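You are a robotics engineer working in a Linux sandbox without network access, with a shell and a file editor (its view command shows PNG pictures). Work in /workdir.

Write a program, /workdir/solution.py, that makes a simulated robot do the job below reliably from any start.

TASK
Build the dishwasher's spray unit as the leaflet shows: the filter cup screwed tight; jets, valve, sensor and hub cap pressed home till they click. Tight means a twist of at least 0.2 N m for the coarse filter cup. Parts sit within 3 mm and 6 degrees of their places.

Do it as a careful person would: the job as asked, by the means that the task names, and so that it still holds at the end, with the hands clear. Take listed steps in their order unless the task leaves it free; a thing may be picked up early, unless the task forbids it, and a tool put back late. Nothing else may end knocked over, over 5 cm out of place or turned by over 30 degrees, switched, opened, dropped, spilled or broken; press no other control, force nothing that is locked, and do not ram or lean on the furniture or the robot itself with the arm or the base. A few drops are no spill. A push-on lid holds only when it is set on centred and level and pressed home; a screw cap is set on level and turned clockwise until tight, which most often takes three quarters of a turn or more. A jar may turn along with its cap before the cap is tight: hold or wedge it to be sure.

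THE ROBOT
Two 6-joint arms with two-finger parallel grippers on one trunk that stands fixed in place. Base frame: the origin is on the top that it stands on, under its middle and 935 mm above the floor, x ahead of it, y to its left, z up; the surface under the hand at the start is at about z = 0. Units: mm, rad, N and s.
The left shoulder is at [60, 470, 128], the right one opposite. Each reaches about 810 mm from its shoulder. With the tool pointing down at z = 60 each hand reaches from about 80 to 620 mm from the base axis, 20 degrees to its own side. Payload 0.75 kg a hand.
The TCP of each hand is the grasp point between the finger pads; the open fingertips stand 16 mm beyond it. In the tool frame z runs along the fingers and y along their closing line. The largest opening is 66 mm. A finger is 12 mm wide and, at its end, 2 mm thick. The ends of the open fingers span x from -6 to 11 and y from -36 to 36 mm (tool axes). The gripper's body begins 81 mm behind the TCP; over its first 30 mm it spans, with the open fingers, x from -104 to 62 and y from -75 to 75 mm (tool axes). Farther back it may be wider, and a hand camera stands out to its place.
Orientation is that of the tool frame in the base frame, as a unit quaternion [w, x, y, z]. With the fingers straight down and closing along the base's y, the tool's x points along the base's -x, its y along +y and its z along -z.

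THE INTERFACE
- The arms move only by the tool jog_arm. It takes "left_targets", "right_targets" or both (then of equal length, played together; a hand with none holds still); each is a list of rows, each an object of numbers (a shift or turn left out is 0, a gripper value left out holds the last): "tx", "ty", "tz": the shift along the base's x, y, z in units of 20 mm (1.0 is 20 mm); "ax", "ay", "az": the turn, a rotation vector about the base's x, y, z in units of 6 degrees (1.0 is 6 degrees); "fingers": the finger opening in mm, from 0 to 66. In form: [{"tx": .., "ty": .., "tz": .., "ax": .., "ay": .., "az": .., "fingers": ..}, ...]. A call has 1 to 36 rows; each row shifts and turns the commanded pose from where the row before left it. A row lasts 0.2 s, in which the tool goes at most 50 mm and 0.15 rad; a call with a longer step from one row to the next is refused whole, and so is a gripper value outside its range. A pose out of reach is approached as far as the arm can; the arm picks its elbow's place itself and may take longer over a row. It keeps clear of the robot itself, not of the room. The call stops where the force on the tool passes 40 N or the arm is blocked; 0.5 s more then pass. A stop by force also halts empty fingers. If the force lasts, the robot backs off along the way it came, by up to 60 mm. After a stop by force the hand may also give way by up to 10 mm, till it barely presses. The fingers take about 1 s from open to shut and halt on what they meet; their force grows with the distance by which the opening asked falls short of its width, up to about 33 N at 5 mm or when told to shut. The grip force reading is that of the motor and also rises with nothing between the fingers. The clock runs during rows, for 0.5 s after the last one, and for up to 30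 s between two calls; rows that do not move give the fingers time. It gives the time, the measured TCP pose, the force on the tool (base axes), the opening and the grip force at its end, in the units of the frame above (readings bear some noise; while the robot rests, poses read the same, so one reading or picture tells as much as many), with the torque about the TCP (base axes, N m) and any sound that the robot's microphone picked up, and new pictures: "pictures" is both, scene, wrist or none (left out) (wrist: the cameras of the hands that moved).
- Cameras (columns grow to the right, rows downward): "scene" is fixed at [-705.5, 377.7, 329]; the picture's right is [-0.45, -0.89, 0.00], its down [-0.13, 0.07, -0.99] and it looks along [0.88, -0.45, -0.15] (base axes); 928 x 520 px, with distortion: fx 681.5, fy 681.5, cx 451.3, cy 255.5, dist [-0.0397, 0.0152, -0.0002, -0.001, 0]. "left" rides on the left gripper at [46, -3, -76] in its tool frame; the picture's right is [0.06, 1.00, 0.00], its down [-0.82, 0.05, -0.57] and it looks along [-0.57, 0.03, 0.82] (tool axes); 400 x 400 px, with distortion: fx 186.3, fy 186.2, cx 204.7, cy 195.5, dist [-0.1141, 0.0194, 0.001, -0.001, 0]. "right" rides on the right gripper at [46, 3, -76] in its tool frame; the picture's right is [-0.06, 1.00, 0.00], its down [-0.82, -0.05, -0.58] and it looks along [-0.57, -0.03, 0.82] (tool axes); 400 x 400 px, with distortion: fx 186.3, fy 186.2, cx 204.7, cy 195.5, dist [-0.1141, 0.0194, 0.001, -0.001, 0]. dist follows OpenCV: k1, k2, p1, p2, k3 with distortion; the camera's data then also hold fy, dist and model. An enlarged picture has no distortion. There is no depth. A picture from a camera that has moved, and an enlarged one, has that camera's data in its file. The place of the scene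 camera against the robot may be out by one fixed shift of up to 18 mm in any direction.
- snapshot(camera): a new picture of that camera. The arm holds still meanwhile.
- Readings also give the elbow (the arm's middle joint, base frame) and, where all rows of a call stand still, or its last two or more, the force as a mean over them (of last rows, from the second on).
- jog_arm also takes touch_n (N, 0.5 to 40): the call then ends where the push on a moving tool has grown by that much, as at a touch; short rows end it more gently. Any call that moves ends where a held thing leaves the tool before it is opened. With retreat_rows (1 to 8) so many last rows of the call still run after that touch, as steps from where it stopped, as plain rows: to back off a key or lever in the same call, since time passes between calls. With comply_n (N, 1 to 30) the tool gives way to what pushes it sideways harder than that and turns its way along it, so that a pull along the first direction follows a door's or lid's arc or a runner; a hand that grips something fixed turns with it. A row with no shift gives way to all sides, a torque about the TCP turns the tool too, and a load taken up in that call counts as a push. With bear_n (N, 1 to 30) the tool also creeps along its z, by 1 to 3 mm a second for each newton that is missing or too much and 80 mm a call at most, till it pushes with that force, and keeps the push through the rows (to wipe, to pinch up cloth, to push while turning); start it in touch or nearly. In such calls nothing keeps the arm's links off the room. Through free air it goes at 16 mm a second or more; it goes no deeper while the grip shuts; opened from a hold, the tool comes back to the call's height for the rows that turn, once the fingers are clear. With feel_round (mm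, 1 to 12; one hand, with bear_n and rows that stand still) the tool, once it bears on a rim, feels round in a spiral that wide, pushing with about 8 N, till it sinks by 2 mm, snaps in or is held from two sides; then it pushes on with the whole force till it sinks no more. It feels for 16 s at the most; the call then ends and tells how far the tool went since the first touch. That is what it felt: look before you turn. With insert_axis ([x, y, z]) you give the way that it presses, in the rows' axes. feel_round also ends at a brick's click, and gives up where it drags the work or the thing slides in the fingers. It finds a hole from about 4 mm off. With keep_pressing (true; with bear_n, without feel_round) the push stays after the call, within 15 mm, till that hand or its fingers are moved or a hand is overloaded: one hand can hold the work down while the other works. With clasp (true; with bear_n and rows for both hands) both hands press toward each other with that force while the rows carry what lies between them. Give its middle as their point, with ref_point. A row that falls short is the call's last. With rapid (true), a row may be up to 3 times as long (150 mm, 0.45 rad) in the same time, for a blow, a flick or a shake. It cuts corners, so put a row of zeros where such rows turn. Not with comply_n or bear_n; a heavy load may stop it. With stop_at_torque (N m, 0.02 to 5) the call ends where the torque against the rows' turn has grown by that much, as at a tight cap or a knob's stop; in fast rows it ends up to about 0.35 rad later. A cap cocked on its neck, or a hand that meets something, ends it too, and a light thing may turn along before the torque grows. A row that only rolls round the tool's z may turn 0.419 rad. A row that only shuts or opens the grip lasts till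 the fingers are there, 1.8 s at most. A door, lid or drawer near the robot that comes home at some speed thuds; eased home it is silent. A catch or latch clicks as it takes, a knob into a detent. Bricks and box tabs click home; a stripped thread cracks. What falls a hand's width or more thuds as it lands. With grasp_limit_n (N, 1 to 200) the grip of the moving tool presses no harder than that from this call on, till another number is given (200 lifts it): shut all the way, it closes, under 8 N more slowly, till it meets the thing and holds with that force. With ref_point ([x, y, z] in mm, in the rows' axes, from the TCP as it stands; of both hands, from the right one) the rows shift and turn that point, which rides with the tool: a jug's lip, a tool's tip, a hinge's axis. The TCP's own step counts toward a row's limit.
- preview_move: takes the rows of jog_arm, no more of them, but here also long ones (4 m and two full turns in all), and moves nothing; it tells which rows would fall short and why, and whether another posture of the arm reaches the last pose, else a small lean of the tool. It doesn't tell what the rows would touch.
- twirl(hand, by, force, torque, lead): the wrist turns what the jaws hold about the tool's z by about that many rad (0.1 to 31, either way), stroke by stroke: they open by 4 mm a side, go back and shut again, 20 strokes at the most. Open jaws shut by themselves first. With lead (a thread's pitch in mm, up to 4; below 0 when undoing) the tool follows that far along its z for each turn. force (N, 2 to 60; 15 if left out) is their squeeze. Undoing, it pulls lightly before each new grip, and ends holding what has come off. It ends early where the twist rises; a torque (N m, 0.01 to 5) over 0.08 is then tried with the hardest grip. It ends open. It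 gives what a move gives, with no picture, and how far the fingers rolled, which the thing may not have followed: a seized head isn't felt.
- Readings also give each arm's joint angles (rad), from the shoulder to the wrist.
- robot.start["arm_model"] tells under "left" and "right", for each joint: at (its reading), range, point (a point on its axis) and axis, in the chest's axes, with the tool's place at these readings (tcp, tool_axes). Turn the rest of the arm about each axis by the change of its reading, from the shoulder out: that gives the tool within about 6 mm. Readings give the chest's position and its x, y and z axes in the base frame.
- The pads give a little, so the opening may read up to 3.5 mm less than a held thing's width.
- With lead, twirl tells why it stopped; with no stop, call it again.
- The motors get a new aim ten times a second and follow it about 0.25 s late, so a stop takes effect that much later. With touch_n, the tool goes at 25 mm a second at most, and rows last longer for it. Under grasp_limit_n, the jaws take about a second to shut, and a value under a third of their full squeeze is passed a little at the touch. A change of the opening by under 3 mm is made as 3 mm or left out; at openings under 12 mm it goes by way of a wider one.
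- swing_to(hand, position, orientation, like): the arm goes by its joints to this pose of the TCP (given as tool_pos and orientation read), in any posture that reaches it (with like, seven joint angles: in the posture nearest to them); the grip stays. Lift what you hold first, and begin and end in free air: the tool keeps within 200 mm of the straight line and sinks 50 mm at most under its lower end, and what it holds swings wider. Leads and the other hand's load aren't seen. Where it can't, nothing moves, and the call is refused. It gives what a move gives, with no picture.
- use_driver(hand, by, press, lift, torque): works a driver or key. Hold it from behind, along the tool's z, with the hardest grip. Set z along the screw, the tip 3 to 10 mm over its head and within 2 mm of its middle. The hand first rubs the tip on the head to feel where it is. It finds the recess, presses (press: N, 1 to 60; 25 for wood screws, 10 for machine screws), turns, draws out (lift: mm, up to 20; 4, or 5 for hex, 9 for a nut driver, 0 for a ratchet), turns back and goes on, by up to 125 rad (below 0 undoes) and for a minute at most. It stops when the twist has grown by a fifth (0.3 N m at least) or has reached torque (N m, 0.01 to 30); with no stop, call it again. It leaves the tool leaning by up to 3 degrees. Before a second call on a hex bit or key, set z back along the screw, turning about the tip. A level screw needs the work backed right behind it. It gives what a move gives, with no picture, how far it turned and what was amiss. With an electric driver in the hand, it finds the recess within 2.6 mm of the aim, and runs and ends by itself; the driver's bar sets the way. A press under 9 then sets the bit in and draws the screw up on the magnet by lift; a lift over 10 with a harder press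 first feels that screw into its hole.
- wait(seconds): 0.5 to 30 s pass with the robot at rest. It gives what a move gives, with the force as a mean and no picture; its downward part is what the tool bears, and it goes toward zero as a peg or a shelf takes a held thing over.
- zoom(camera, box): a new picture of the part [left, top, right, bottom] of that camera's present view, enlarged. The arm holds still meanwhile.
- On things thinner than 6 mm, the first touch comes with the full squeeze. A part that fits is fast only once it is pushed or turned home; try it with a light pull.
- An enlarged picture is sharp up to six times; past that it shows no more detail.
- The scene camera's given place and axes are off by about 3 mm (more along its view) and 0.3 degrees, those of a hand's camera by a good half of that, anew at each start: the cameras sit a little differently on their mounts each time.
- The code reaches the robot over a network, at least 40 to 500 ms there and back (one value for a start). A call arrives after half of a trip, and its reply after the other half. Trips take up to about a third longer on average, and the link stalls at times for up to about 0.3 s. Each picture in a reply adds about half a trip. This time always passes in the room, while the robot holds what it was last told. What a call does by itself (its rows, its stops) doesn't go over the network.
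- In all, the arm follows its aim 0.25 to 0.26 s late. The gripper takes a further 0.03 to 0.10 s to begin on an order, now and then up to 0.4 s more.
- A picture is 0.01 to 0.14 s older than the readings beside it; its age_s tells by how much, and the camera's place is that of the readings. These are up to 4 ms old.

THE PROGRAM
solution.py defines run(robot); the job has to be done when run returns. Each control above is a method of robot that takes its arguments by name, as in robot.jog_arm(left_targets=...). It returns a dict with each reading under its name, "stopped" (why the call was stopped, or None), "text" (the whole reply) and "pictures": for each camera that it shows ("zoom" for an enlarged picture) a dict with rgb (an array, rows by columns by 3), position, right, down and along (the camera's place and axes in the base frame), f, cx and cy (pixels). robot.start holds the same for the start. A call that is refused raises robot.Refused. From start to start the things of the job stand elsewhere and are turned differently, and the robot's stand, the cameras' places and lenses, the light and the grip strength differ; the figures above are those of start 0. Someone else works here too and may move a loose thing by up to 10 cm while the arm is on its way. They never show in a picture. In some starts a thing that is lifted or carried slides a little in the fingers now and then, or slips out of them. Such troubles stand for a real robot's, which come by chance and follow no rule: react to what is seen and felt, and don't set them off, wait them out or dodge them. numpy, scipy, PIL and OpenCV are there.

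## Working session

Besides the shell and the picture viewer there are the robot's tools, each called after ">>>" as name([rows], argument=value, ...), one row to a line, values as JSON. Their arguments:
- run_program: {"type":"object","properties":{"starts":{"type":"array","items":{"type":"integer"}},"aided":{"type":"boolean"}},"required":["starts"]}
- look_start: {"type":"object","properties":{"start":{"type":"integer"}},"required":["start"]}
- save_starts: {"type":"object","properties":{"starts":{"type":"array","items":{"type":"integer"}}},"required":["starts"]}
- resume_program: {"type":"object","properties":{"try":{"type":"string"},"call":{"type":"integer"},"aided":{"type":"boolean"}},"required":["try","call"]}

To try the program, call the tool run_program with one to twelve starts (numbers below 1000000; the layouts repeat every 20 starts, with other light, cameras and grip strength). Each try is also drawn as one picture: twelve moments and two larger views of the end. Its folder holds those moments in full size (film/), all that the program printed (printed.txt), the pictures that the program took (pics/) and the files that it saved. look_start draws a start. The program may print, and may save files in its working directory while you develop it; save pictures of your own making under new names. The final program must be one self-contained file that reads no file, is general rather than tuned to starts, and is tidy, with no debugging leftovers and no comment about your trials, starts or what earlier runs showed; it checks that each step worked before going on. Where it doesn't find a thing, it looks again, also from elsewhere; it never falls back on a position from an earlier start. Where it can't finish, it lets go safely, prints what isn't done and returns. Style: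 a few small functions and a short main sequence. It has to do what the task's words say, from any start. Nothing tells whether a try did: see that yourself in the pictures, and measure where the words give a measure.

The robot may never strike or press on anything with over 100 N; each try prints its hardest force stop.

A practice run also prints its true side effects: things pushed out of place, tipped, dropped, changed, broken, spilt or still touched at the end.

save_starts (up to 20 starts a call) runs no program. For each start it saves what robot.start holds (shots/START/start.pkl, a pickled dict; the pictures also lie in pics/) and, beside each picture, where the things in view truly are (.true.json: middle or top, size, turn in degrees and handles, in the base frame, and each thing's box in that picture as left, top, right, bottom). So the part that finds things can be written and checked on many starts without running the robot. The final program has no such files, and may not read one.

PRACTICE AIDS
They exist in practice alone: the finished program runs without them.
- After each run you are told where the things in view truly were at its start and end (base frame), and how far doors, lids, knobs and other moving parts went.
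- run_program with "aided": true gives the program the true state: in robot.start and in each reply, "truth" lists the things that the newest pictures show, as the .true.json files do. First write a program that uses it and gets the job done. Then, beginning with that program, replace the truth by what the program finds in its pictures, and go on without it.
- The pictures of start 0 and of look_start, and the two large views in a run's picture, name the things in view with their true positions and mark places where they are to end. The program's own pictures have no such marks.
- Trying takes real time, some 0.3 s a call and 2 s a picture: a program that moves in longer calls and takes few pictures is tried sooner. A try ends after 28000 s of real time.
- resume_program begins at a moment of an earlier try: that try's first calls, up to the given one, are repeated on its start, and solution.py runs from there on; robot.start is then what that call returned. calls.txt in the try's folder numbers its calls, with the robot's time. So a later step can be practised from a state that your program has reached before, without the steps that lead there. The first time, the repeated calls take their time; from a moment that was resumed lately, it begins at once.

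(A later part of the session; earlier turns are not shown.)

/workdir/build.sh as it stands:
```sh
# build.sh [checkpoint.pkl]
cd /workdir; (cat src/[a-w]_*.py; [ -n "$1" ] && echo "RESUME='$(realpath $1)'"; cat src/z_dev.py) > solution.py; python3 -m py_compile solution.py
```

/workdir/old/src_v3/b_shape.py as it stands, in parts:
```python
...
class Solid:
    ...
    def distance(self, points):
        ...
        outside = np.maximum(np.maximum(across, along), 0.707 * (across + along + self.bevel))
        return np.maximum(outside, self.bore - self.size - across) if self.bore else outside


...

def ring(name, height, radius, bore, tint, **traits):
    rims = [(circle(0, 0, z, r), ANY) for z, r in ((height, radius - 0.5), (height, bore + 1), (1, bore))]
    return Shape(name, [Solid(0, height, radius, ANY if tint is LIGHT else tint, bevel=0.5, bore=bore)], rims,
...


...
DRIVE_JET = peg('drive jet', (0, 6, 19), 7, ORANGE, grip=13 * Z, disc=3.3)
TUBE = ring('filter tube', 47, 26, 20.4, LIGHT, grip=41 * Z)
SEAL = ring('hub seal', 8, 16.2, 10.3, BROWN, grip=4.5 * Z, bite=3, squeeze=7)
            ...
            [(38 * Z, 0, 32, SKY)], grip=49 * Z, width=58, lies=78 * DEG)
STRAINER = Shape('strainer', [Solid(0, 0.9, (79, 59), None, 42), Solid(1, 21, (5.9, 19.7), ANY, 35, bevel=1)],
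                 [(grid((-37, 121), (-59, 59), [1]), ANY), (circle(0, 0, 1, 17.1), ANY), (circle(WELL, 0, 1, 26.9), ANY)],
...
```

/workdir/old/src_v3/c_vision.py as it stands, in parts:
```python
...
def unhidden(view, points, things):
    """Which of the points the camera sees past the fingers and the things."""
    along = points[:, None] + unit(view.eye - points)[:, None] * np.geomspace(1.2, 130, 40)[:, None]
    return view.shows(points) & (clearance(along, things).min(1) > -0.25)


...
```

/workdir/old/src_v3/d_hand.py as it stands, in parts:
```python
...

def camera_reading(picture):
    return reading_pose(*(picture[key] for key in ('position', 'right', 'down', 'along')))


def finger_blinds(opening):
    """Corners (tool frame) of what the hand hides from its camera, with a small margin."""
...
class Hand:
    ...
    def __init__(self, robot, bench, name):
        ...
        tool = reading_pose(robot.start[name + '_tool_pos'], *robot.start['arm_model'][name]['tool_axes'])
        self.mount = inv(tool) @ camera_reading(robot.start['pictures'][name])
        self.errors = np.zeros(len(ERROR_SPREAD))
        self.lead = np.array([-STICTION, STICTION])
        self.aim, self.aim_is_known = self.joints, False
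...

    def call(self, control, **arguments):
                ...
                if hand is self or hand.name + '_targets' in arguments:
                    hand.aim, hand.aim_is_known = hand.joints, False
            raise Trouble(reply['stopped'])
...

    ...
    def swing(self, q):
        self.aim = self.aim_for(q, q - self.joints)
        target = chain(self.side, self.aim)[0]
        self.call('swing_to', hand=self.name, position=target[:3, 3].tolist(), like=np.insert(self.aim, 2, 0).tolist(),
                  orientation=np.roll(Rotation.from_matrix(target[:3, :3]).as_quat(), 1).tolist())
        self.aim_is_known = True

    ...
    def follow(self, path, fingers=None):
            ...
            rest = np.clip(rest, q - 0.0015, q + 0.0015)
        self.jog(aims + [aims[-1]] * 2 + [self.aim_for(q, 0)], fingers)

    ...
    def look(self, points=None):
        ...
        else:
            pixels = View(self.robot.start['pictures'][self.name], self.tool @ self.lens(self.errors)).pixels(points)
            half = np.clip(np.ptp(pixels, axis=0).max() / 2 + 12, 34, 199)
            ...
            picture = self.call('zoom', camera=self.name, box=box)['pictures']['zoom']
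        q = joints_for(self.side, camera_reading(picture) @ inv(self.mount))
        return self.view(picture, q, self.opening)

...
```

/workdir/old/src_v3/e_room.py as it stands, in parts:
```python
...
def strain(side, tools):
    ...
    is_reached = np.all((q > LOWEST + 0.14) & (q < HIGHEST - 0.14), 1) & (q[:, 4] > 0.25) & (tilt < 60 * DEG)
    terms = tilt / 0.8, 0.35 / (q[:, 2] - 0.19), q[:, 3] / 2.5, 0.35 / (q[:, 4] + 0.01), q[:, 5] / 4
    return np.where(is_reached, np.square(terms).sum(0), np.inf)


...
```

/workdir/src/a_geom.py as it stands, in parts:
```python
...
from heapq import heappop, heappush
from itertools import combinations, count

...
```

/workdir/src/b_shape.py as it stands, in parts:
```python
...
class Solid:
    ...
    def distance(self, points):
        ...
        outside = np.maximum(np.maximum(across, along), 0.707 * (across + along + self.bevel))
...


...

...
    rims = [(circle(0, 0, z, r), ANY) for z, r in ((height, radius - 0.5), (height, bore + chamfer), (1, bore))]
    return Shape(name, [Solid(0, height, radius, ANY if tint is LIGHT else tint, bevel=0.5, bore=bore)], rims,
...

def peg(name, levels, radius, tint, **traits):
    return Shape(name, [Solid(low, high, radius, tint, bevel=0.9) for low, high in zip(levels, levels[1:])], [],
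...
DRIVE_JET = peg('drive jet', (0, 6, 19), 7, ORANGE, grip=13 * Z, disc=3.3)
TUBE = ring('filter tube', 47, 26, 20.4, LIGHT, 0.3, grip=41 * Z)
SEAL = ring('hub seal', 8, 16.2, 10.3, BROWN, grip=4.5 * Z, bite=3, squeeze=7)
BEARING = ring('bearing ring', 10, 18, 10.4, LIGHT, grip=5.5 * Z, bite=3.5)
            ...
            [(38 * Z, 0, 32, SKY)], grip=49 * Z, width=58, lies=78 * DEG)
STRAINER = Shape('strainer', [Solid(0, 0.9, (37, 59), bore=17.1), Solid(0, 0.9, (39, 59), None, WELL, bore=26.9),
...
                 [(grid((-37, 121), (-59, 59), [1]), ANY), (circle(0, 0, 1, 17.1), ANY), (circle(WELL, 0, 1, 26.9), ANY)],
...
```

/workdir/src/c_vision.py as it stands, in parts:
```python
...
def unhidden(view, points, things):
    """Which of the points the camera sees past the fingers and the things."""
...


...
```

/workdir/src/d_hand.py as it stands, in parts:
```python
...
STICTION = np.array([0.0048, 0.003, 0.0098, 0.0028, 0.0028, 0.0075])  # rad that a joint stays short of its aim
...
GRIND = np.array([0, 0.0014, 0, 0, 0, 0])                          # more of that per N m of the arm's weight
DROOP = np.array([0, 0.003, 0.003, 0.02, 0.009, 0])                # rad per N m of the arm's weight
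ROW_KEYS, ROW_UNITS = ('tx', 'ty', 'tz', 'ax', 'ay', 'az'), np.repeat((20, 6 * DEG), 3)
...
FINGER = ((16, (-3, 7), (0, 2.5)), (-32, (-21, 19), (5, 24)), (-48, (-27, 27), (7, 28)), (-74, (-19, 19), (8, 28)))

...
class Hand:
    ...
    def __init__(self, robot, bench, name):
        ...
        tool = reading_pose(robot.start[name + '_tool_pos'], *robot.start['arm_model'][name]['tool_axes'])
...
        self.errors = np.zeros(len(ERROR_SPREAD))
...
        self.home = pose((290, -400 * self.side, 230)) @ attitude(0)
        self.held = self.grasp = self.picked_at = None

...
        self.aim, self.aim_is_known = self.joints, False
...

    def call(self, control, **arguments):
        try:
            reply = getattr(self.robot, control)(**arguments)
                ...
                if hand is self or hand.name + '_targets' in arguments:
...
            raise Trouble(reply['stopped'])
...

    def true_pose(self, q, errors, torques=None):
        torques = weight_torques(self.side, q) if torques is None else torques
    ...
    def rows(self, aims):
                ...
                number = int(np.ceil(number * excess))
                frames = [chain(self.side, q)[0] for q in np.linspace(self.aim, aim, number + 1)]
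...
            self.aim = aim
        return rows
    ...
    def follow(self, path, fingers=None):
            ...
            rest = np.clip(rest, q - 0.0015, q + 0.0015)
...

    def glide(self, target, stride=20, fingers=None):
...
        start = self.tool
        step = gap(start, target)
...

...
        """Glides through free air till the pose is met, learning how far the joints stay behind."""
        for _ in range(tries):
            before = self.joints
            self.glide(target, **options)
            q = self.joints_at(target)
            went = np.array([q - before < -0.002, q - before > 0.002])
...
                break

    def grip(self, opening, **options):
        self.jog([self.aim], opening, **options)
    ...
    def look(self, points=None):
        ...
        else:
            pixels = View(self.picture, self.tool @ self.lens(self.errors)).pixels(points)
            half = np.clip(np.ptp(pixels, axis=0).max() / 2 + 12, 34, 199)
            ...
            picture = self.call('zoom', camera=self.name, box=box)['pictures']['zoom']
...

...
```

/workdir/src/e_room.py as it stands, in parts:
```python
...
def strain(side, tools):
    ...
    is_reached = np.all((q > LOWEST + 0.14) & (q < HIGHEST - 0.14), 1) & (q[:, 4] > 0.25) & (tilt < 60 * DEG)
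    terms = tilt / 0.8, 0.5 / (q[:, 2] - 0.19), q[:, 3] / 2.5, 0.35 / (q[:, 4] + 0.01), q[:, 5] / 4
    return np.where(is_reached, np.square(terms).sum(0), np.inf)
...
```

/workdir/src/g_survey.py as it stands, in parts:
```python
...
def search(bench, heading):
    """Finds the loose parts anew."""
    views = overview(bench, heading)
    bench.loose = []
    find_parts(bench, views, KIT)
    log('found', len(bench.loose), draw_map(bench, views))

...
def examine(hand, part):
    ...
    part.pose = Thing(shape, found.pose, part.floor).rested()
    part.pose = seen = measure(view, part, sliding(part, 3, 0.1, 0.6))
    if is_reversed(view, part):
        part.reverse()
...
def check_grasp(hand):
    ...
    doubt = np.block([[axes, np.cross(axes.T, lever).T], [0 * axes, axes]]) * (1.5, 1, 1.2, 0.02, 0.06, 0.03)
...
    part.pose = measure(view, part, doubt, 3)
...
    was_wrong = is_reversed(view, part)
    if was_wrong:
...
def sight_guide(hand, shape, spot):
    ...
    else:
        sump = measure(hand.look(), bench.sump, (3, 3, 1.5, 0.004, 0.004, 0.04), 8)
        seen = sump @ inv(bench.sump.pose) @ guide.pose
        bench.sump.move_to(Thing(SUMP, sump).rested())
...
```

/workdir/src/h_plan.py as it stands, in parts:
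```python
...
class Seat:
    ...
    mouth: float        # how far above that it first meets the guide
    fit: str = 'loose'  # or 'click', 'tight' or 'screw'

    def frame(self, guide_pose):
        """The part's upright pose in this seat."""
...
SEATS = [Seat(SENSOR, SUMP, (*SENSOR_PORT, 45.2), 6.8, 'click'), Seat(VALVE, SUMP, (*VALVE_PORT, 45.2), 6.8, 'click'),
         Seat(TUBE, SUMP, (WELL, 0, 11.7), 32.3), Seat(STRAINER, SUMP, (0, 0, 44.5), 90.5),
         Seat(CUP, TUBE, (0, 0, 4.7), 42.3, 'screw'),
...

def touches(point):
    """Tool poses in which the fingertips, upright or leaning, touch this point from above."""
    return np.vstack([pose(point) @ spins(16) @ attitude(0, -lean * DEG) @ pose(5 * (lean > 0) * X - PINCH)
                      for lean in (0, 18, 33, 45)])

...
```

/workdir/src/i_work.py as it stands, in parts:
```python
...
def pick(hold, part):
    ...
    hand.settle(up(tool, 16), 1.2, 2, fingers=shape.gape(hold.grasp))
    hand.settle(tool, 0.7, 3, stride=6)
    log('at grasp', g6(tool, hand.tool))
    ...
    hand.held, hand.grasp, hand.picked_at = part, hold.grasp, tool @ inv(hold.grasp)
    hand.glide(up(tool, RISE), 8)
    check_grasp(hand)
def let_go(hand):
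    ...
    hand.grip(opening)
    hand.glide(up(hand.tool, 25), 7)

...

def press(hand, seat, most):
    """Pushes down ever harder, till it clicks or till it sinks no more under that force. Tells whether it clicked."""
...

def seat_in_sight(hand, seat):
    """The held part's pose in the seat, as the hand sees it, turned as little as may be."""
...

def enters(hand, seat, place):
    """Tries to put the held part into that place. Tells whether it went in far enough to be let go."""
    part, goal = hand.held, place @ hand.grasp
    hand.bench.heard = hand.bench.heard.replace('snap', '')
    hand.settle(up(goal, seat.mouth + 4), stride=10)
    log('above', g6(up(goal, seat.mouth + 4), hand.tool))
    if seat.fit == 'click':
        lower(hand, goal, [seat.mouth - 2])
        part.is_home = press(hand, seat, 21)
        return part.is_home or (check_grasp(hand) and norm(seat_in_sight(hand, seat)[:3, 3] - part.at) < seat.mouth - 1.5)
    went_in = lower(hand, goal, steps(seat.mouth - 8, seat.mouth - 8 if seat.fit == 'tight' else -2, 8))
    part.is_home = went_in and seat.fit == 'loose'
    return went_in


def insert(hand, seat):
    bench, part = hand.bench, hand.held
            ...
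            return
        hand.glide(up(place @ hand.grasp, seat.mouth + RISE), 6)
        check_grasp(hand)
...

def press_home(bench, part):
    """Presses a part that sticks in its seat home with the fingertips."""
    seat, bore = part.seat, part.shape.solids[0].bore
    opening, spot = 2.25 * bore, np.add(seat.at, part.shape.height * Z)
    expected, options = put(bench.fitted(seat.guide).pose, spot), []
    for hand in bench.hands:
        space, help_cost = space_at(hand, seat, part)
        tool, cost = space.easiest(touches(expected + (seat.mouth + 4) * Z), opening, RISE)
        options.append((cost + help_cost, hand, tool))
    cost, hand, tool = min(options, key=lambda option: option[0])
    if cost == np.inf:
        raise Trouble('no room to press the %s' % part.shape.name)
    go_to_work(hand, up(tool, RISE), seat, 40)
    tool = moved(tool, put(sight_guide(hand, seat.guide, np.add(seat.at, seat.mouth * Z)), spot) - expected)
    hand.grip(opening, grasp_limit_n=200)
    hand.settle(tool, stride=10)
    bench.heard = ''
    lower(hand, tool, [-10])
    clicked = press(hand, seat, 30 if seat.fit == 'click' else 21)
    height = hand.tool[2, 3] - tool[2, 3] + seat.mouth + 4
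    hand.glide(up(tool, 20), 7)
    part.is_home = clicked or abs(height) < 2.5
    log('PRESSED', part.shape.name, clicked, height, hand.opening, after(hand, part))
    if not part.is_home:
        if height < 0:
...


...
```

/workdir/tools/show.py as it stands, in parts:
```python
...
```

```bash
cd /workdir && cp -r src old/src_v3
cat > tmp/e1.py <<'E'
import sys; sys.path.insert(0,'/workdir/tools')
from ed import *
sub('d_hand.py',
("""ROW_KEYS, ROW_UNITS = ('tx', 'ty', 'tz', 'ax', 'ay', 'az'), np.repeat((20, 6 * DEG), 3)
""","""ROW_KEYS, ROW_UNITS = ('tx', 'ty', 'tz', 'ax', 'ay', 'az'), np.repeat((20, 6 * DEG), 3)
ROW_GRAIN = np.repeat((0.1, 0.01 * DEG), 3)                        # what the robot rounds a row to
"""),
("""def camera_reading(picture):
    return reading_pose(*(picture[key] for key in ('position', 'right', 'down', 'along')))


""",""),
("""        self.mount = inv(tool) @ camera_reading(robot.start['pictures'][name])
""","""        self.picture = robot.start['pictures'][name]
        self.mount = inv(tool) @ reading_pose(*(self.picture[key] for key in ('position', 'right', 'down', 'along')))
"""),
("""        self.aim, self.aim_is_known = self.joints, False
        self.home""","""        self.forget_aim()
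        self.home"""),
("""    def call(self, control""","""    def forget_aim(self):
        self.aim, self.aim_is_known = self.joints, False
        self.command = chain(self.side, self.aim)[0]

    def call(self, control"""),
("hand.aim, hand.aim_is_known = hand.joints, False","hand.forget_aim()"),
("""        target = chain(self.side, self.aim)[0]
        self.call('swing_to', hand=self.name, position=target[:3, 3].tolist(), like=np.insert(self.aim, 2, 0).tolist(),
                  orientation=np.roll(Rotation.from_matrix(target[:3, :3]).as_quat(), 1).tolist())
""","""        self.command = chain(self.side, self.aim)[0]
        self.call('swing_to', hand=self.name, position=self.command[:3, 3].tolist(), like=np.insert(self.aim, 2, 0).tolist(),
                  orientation=np.roll(Rotation.from_matrix(self.command[:3, :3]).as_quat(), 1).tolist())
"""),
("""                frames = [chain(self.side, q)[0] for q in np.linspace(self.aim, aim, number + 1)]
                gaps = np.array([gap(a, b) for a, b in zip(frames, frames[1:])])
                excess = (norm(gaps.reshape(-1, 2, 3), axis=2) / (45, 0.14)).max()
            rows += [dict(zip(ROW_KEYS, row)) for row in (gaps / ROW_UNITS).round(7).tolist()]
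""","""                frames = [chain(self.side, q)[0] for q in np.linspace(self.aim, aim, number + 1)]
                excess = max((norm(gap(a, b).reshape(2, 3), axis=1) / (45, 0.14)).max() for a, b in zip(frames, frames[1:]))
            for frame in frames[1:]:
                step = (gap(self.command, frame) / ROW_GRAIN).round() * ROW_GRAIN
                rows.append(dict(zip(ROW_KEYS, (step / ROW_UNITS).tolist())))
                self.command = moved(self.command, step)
"""),
("self.jog(aims + [aims[-1]] * 2 + [self.aim_for(q, 0)], fingers)","self.jog(aims + [aims[-1], self.aim_for(q, 0)], fingers)"),
("View(self.robot.start['pictures'][self.name], self.tool","View(self.picture, self.tool"),
("""        q = joints_for(self.side, camera_reading(picture) @ inv(self.mount))
        return self.view(picture, q, self.opening)""","""        return self.view(picture, self.joints, self.opening)"""),
)
between('d_hand.py',"    def glide(","    def grip(",'''    def glide(self, target, stride=20, fingers=None):
        """Goes straight to the pose, at first about stride mm a row and then ever more slowly."""
        start = self.tool
        step = gap(start, target)
        number = int(2 * max(norm(step[:3]) / stride, norm(step[3:]) / 0.13)) + 2
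        self.follow([self.joints_at(moved(start, (1 - left ** 2) * step)) for left in np.arange(number)[::-1] / number], fingers)

    def settle(self, target, within=0.5, tries=5, **options):
        """Glides through free air till the pose is met, learning how far the joints stay behind."""
        for _ in range(tries):
            before = self.joints
            self.glide(target, **options)
            q = self.joints_at(target)
            went = np.array([q - before < -0.002, q - before > 0.002])
            self.lead = np.clip(self.lead + 0.15 * went * np.clip(q - self.joints, -0.005, 0.005), LEAD - 0.004, LEAD + 0.004)
            if norm(gap(self.tool, target)[:3] * (1, 1, 0.4)) < within:
                break

''')
sub('d_hand.py',("self.lead = np.array([-STICTION, STICTION])","self.lead = LEAD"),
("GRIND = np.array","LEAD = np.array([-STICTION, STICTION])\nGRIND = np.array"))
sub('e_room.py',("hand.aim, hand.aim_is_known = hand.joints, False","hand.forget_aim()"),("0.35 / (q[:, 2] - 0.19)","0.5 / (q[:, 2] - 0.19)"))
sub('c_vision.py',("""    along = points[:, None] + unit(view.eye - points)[:, None] * np.geomspace(1.2, 130, 40)[:, None]
    return view.shows(points) & (clearance(along, things).min(1) > -0.25)
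""","""    rays = unit(view.eye - points)
    at_feet = [((thing.at - points) @ thing.axis + 0.45) / np.maximum(rays @ thing.axis, 0.01) for thing in things]
    ways = np.c_[np.tile(np.geomspace(1.2, 130, 40), (len(points), 1)), np.clip(at_feet, 1.2, 200).T]
    ways = np.minimum(ways, norm(view.eye - points, axis=1, keepdims=True))
    return view.shows(points) & (clearance(points[:, None] + rays[:, None] * ways[..., None], things).min(1) > -0.25)
"""))
sub('b_shape.py',("return np.maximum(outside, self.bore - self.size - across) if self.bore else outside","return np.maximum(outside, self.bore - np.sqrt(x * x + y * y)) if self.bore else outside"),
("[Solid(0, 0.9, (79, 59), None, 42), Solid(1, 21, (5.9, 19.7), ANY, 35, bevel=1)],","[Solid(0, 0.9, (37, 59), bore=17.1), Solid(0, 0.9, (39, 59), None, WELL, bore=26.9),\n                              Solid(0, 0.9, (9, 59), None, 40), Solid(1, 21, (5.9, 19.7), ANY, 35, bevel=1)],"),
("def ring(name, height, radius, bore, tint, **traits):","def ring(name, height, radius, bore, tint, chamfer=1.0, **traits):"),
("(height, bore + 1)","(height, bore + chamfer)"),
("47, 26, 20.4, LIGHT, grip","47, 26, 20.4, LIGHT, 0.3, grip"))
sub('g_survey.py',("""    part.pose = measure(view, part, doubt, 3)
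""","""    tipped = [Thing(part.shape, view.tool @ pose(PINCH, angle * Y) @ pose(-PINCH) @ inv(view.tool) @ part.pose)
              for angle in (0, 0.12, -0.12, 0.24, -0.24)]
    part.pose = max(tipped, key=lambda thing: fit(view, thing, doubt, 3).score + 0.08 * (thing is tipped[0])).pose
    part.pose = measure(view, part, doubt, 3)
    log('  in hand', g6(inv(hand.grasp), inv(view.tool) @ part.pose))
"""))
s=open('/workdir/tools/show.py').read()
s=s.replace("ims.append(draw(v,[Thing(SH[f[0]],f[4]) for f in best.values() if f[5]>.3 or len(best)<4],k));","ims.append(draw(v,[Thing(SH[f[0]],f[4]) for f in best.values() if f[5]>.3 or len(best)<4],k,[Thing(SH[a],b) for f in v.w['fits'][-1:] for a,b in f[7]]));")
s=s.replace("if key not in best or f[5]>=best[key][5]-.02: best[key]=f","if key not in best or f[5]>=best[key][5]-.02 or f is v.w['fits'][-1]: best[key]=f")
open('/workdir/tools/show.py','w').write(s)
E
python3 tmp/e1.py && cat > tools/refit.py <<'E'
"""refit.py RUN n n: redo the last fit of these views with the present code"""
import sys; sys.path.insert(0,'/workdir/tools')
from show import *
d=rundir(sys.argv[1]); ims=[];lab=[]; k=1
for a in sys.argv[2:]:
    if a.startswith('k='): k=float(a[2:]); continue
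    n=int(a); v=getview(d,n); f=v.w['fits'][-1]; O=[Thing(SH[a],b) for a,b in f[7]]
    F=fit(v,Thing(SH[f[0]],f[1]),f[2],f[3],O); print(n,f[0],'%.2f -> %.2f'%(f[5],F.score),F.count,gap(f[4],F.pose)*np.repeat((1,1/DEG),3))
    ims.append(draw(v,[Thing(SH[f[0]],F.pose)],k,O)); lab.append('%d %.2f'%(n,F.score))
cv2.imwrite('/workdir/tmp/a.png',mont(ims,min(len(ims),int(4.01/k)),labels=lab))
E
python3 tools/refit.py '022*' k=1.33 189 191 263 264 664 587
```

```text
189 filter tube 0.72 -> 0.73 239 [ 0.17 -0.03  0.05  0.22 -0.92  0.47]
191 filter tube 0.65 -> 0.63 239 [ 0.34  0.02 -0.21 -0.14 -0.78  0.29]
263 sump 0.47 -> 0.83 64 [ 0.42 -0.53  0.08 -0.18 -0.15 -1.47]
264 sump 0.44 -> 0.72 158 [ 0.   -0.05  0.09 -0.02 -0.   -0.02]
664 hub seal 0.75 -> 0.75 274 [0. 0. 0. 0. 0. 0.]
587 filter tube 0.55 -> 0.61 125 [ 0.13  0.1  -0.15 -0.   -0.   -0.  ]
```

View /workdir/tmp/a.png

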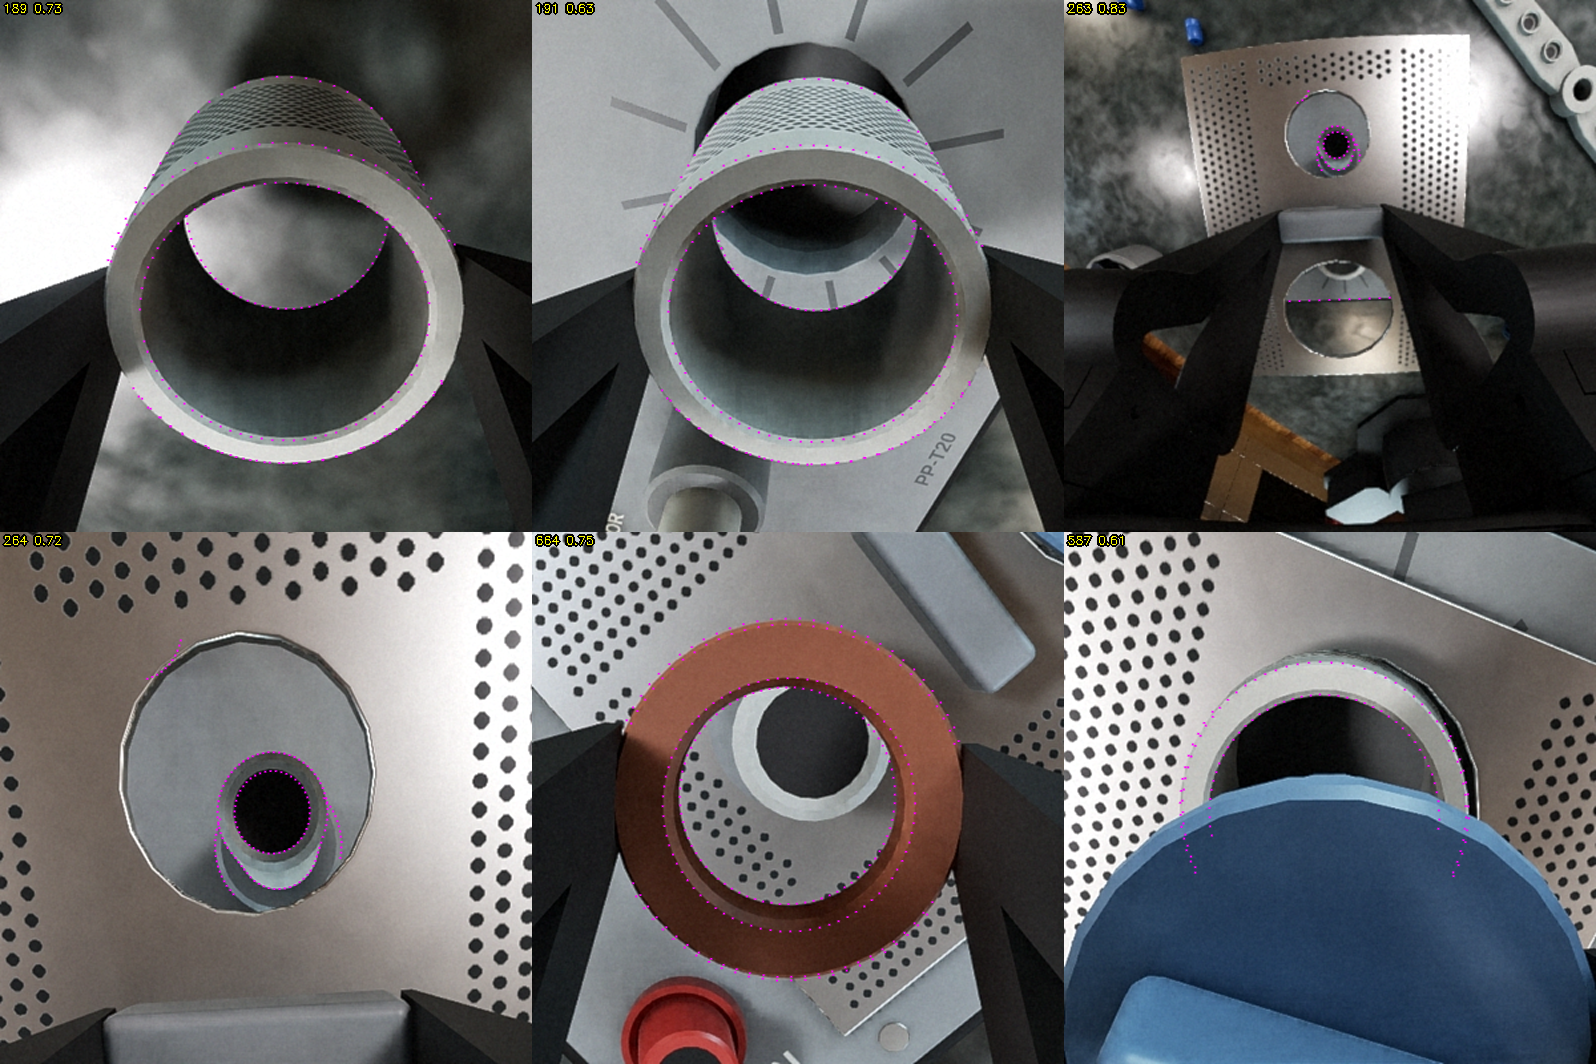

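```bash
cd /workdir && cat > tools/dims.py <<'E'
import sys; sys.path.insert(0,'/workdir/tools')
from show import *
def views(runs,name,most=8,minscore=.5,zoom=True):
    V=[]
    for d in sorted(sum((glob.glob('/workdir/runs/'+r) for r in runs),[])):
        for n,c in enumerate(calls(d),1):
            w=c[2].get('view')
            if w and w['fits'] and w['fits'][-1][0]==name and w['fits'][-1][5]>minscore and (c[0]=='zoom')==zoom: V.append((d,n))
    return [getview(*V[i]) for i in sorted(set(np.linspace(0,len(V)-1,most).round().astype(int)))]
def tune(V,make,x,step=(.3,.15)):
    def score(x):
        sh=make(*x); return np.mean([fit(v,Thing(sh,v.w['fits'][-1][4]),(1,1,.6,.02,.02,.01),0,[Thing(SH[a],b) for a,b in v.w['fits'][-1][7] if norm(b[:3,3]-v.w['fits'][-1][4][:3,3])<130]).score for v in V])
    x=np.array(x,float); best=score(x); print(len(V),x,best)
    for s in step:
        for i in range(len(x)):
            for sg in (1,-1):
                while True:
                    y=x.copy(); y[i]+=sg*s; t=score(y)
                    if t>best+.002: x,best=y,t
                    else: break
        print(x,best,flush=True)
def ringer(tint):
    return lambda h,R,b,ci,co: Shape('t',[Solid(0,h,R,tint,bevel=co,bore=b)],[(circle(0,0,z,r),ANY) for z,r in ((h,R-co),(h,b+ci),(h-ci,b),(ci,b))])
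if __name__=='__main__':
    tune(views(['022*'],'filter tube',7,.52),ringer(ANY),(47,25.6,20.4,.9,.8))
    tune(views(['022*'],'hub seal',6),ringer(BROWN),(8,16.2,10.3,1,.5))
E
timeout 500 python3 tools/dims.py
```

```text
7 [47.  25.6 20.4  0.9  0.8] 0.7925520129718303
[47.  25.6 20.4  0.9  0.8] 0.7925520129718303
[47.   25.6  20.4   1.05  0.65] 0.8265739068056559
6 [ 8.  16.2 10.3  1.   0.5] 0.7869176182385962
[ 7.1 16.2 10.3  1.   0.2] 0.8368997470146832
[ 7.25 16.05 10.3   1.    0.2 ] 0.8815453449438374
```

```bash
cd /workdir && cat > tmp/e2.py <<'E'
import sys; sys.path.insert(0,'/workdir/tools')
from ed import *
between('b_shape.py',"def ring(","def peg(",'''def ring(name, height, radius, bore, tint, bevel=0.5, **traits):
    rims = [(circle(0, 0, z, r), ANY) for z, r in ((height, radius - bevel), (height, bore + 1), (height - 1, bore), (1, bore))]
    return Shape(name, [Solid(0, height, radius, ANY if tint is LIGHT else tint, bevel=bevel, bore=bore)], rims,
                 [(height * Z, bore, radius, tint)], width=2 * radius, **traits)


''')
sub('b_shape.py',("47, 26, 20.4, LIGHT, 0.3, grip","47, 25.6, 20.4, LIGHT, 0.7, grip"),("8, 16.2, 10.3, BROWN, grip","8, 16.1, 10.3, BROWN, 0.2, grip"))
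sub('h_plan.py',("""    fit: str = 'loose'  # or 'click', 'tight' or 'screw'
""","""    fit: str = 'loose'  # or 'click', 'tight' or 'screw'
    ledges: tuple = ()  # further heights at which it may catch
"""),("(0, 0, 44.5), 90.5)","(0, 0, 44.5), 90.5, ledges=(37.5, 14.2))"))
sub('h_plan.py',("def touches(point):","def touches(point, leans=(0, 18, 33, 45)):"),("for lean in (0, 18, 33, 45)])","for lean in leans])"))
sub('g_survey.py',("""        sump = measure(hand.look(), bench.sump, (3, 3, 1.5, 0.004, 0.004, 0.04), 8)
""","""        is_covered = hand.held and hand.held.shape is STRAINER
        sump = measure(hand.look(), bench.sump, (3, 3, 1.5, 0.004, 0.004, 0.003 if is_covered else 0.04), 8)
"""),
("""    part.pose = seen = measure(view, part, sliding(part, 3, 0.1, 0.6))
""","""    hand.bench.loose.remove(part)
    part.pose = seen = measure(view, part, sliding(part, 3, 0.1, 0.6))
    hand.bench.loose.append(part)
"""),
('''    """Finds the loose parts anew."""
    views = overview(bench, heading)
    bench.loose = []
    find_parts(bench, views, KIT)
''','''    """Looks for the parts that are missing, on the counter and on the sump."""
    views = overview(bench, heading)
    find_parts(bench, views, KIT)
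'''))
between('i_work.py',"def press(","def seat_in_sight(",'''def press(hand, seat, goal, most):
    """Pushes toward the goal ever harder, till it clicks or sinks no more under that force. Tells whether it clicked."""
    bench, propped, force = hand.bench, hand.other.tool, 3
    bench.heard = bench.heard.replace('snap', '')

    def push_with(newtons):
        pushes = [(hand, up(goal, hand.above(goal)), newtons)]
        push(pushes + [(hand.other, propped, newtons * abs(seat.at[0]) / END_SOCKETS[1])] * (seat.guide is ARM))

    while force <= most and 'snap' not in bench.heard and hand.above(goal) > -3.5:
        height = hand.above(goal)
        push_with(force)
        log('  push', force, g6(goal, hand.tool), hand.readings[hand.name + '_ft_force'], g6(propped, hand.other.tool)[:3], hand.readings[hand.other.name + '_ft_force'])
        force += 3 * (hand.above(goal) > height - 2)
    push_with(0)
    return 'snap' in bench.heard


def lower(hand, goal, height, depth):
    """Eases the tool this far past a height above the goal at which it may catch. Tells whether it got by."""
    hand.settle(up(goal, height + 3.5), stride=12)
    log('above', g6(up(goal, height + 3.5), hand.tool))
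    hand.glide(up(goal, height - depth), 2.2)
    log('  lower', float(height - depth), g6(goal, hand.tool), hand.readings[hand.name + '_ft_force'])
    return hand.above(goal) < height - depth / 2


''')
between('i_work.py',"def enters(","def insert(",'''def enters(hand, seat, place):
    """Tries to put the held part into that place. Tells whether it went in far enough to be let go."""
    part, goal = hand.held, place @ hand.grasp
    if seat.fit in ('click', 'tight'):
        lower(hand, goal, seat.mouth, 3)
        part.is_home = press(hand, seat, goal, 33 if seat.fit == 'click' else 9)
        return part.is_home or (check_grasp(hand) and norm(seat_in_sight(hand, seat)[:3, 3] - part.at) < seat.mouth - 1.5)
    if not all(lower(hand, goal, height, 7) for height in (seat.mouth, *seat.ledges)):
        return False
    hand.glide(goal, 5)
    log('  down', g6(goal, hand.tool), hand.readings[hand.name + '_ft_force'])
    part.is_home = seat.fit == 'loose'
    return hand.above(goal) < 7


''')
sub('d_hand.py',("    def true_pose(self","""    def above(self, tool):
        return self.tool[2, 3] - tool[2, 3]

    def true_pose(self"""))
between('i_work.py',"def press_home(","def take_to_turn(",'''def press_home(bench, part):
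    """Presses a part that sticks in its seat home with the fingertips, set apart so that it can't tip."""
    seat, is_tight = part.seat, part.seat.fit == 'tight'
    opening, spot = part.shape.width * (0.8 if is_tight else 0.45), np.add(seat.at, part.shape.height * Z)
    expected, options = put(bench.fitted(seat.guide).pose, spot), []
    for hand in bench.hands:
        space, help_cost = space_at(hand, seat, part)
        for lean in (0, 18, 33):
            goal, cost = space.easiest(touches(expected, [lean]), opening, RISE + seat.mouth)
            options.append((cost + help_cost + lean, hand, goal))
    cost, hand, goal = min(options, key=lambda option: option[0])
    if cost == np.inf:
        raise Trouble('no room to press the %s' % part.shape.name)
    go_to_work(hand, up(goal, RISE + seat.mouth), seat, 40)
    goal = moved(goal, put(sight_guide(hand, seat.guide, np.add(seat.at, seat.mouth * Z)), spot) - expected)
    hand.grip(opening, grasp_limit_n=200)
    lower(hand, goal, seat.mouth, 4)
    clicked = press(hand, seat, goal, 24 if is_tight else 36)
    height = hand.above(goal)
    hand.glide(up(goal, seat.mouth + 20), 9)
    part.is_home = clicked or abs(height) < 2.5
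    log('PRESSED', part.shape.name, clicked, height, hand.opening, after(hand, part))
    if not part.is_home:
        if height < 0:
            bench.fitted(seat.guide).bears.remove(part)
        raise Trouble('the %s is not home' % part.shape.name)


''')
sub('i_work.py',("hand.settle(tool, 0.7, 3, stride=6)","hand.settle(tool, 0.7, 3, stride=8)"),("hand.glide(up(tool, RISE), 8)","hand.glide(up(tool, RISE), 12)"),("hand.glide(up(hand.tool, 25), 7)","hand.glide(up(hand.tool, 25), 10)"),("seat.mouth + RISE), 6)","seat.mouth + RISE), 9)"))
sub('j_main.py',("""            if setbacks or not bench.sump:
                free_hands(bench)
                (search if bench.sump else survey)(bench, heading=0.8 * (setbacks % 3))
""","""            if setbacks or not bench.sump:
                free_hands(bench)
                if any(map(bench.lacks, KIT)):
                    (search if bench.sump else survey)(bench, heading=next(headings))
"""),("bench, setbacks = Bench(robot), 0","bench, setbacks, headings = Bench(robot), 0, cycle((0, 0, 0.8, -0.8))"))
sub('a_geom.py',("combinations, count","combinations, count, cycle"))
between('z_dev.py',"def after(","def draw_map(",'''def after(hand, part):
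    b = hand.bench; guide = b.fitted(part.seat.guide); v = hand.look(np.vstack([part.points + o for o in circle(0, 0, 0, 8)[::9]]))
    G = fit(v, guide, (1.5, 1.5, 1, .002, .002, .002), 3, [t for t in b.things if t is not guide]); P = part.seat.frame(G.pose); P = max(P @ spins(part.shape.spins), key=lambda f: f[:3, 0] @ part.pose[:3, 0])
    F = max(fit(v, Thing(part.shape, moved(P, np.r_[0, 0, 0, x, y, 0])), (.4, .4, .6, .1, .1, .001) if part.shape.disc else (1, 1, 2, .03, .03, .05), 0, [t for t in b.things if t is not part]) for x, y in ((0, 0), (.1, 0), (-.1, 0), (0, .1), (0, -.1))[:5 if part.shape.disc else 1])
    return '%.2f %d %s guide %.2f %d %s' % (F.score, F.count, g6(P, F.pose), G.score, G.count, g6(guide.pose, G.pose)[:3])
''')
E
python3 tmp/e2.py && bash build.sh && cat tools/dry2.py && timeout 500 python3 tools/dry2.py 2>&1 | tail -22 | cut -c1-250
```

```text
import sys; sys.path.insert(0,'/workdir/tools')
import show
L=[]; show.log=lambda *a: L.append(a)
from data import *
d=RUNS[0]; S,cal,start=pickle.load(open(d+'/state.pkl','rb')); b=Bench(R(start)); P,b.clutter=pickle.load(open(d+'/parts.pkl','rb'))
for n in range(20):
    s=[t for t in json.load(open(f'/workdir/shots/{n}/pics/000_scene.true.json'))['things'] if 'sump' in t['name']][0]; S=pose((*s['centre'][:2],0),s['yaw']*DEG*Z)@pose((-25,3.5,0))
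    A=Thing(ARM,S@pose(100.5*Z)); b.sump=Thing(SUMP,S,0,[A,Thing(CAP,S@pose(126.5*Z)),Thing(CUP,S@pose((82,0,12)))]); o=[]
    for seat in sorted(SEATS[10:],key=lambda s:s.at[0]):
        w=''
        for h in b.hands:
            g=Thing(seat.shape,seat.frame(A.pose),seat=seat); sp,c=space_at(h,seat,None)
            cs=[sp.easiest(Hold(h,G).tools(g),seat.shape.gape,35)[1] for G in grasps(seat.shape)[:6]]
            w+='p' if c==np.inf and min(cs)<np.inf else '-' if min(cs)==np.inf else '%d'%min(9,c+min(cs))
        o.append(w)
    print('%2d'%n,S[:2,3].round(),'%4d'%s['yaw'],' '.join(o),flush=True)
Traceback (most recent call last):
  File "/workdir/tools/dry2.py", line 13, in <module>
    cs=[sp.easiest(Hold(h,G).tools(g),seat.shape.gape,35)[1] for G in grasps(seat.shape)[:6]]
        ~~~~~~~~~~^^^^^^^^^^^^^^^^^^^^^^^^^^^^^^^^^^^^^^^
  File "/workdir/src/e_room.py", line 91, in easiest
    room = self.room(tools[i], opening)
  File "/workdir/src/e_room.py", line 71, in room
    hand, (points, margins) = self.hand, hand_points(round(opening))
                                                     ~~~~~^^^^^^^^^
TypeError: type method doesn't define __round__ method
```

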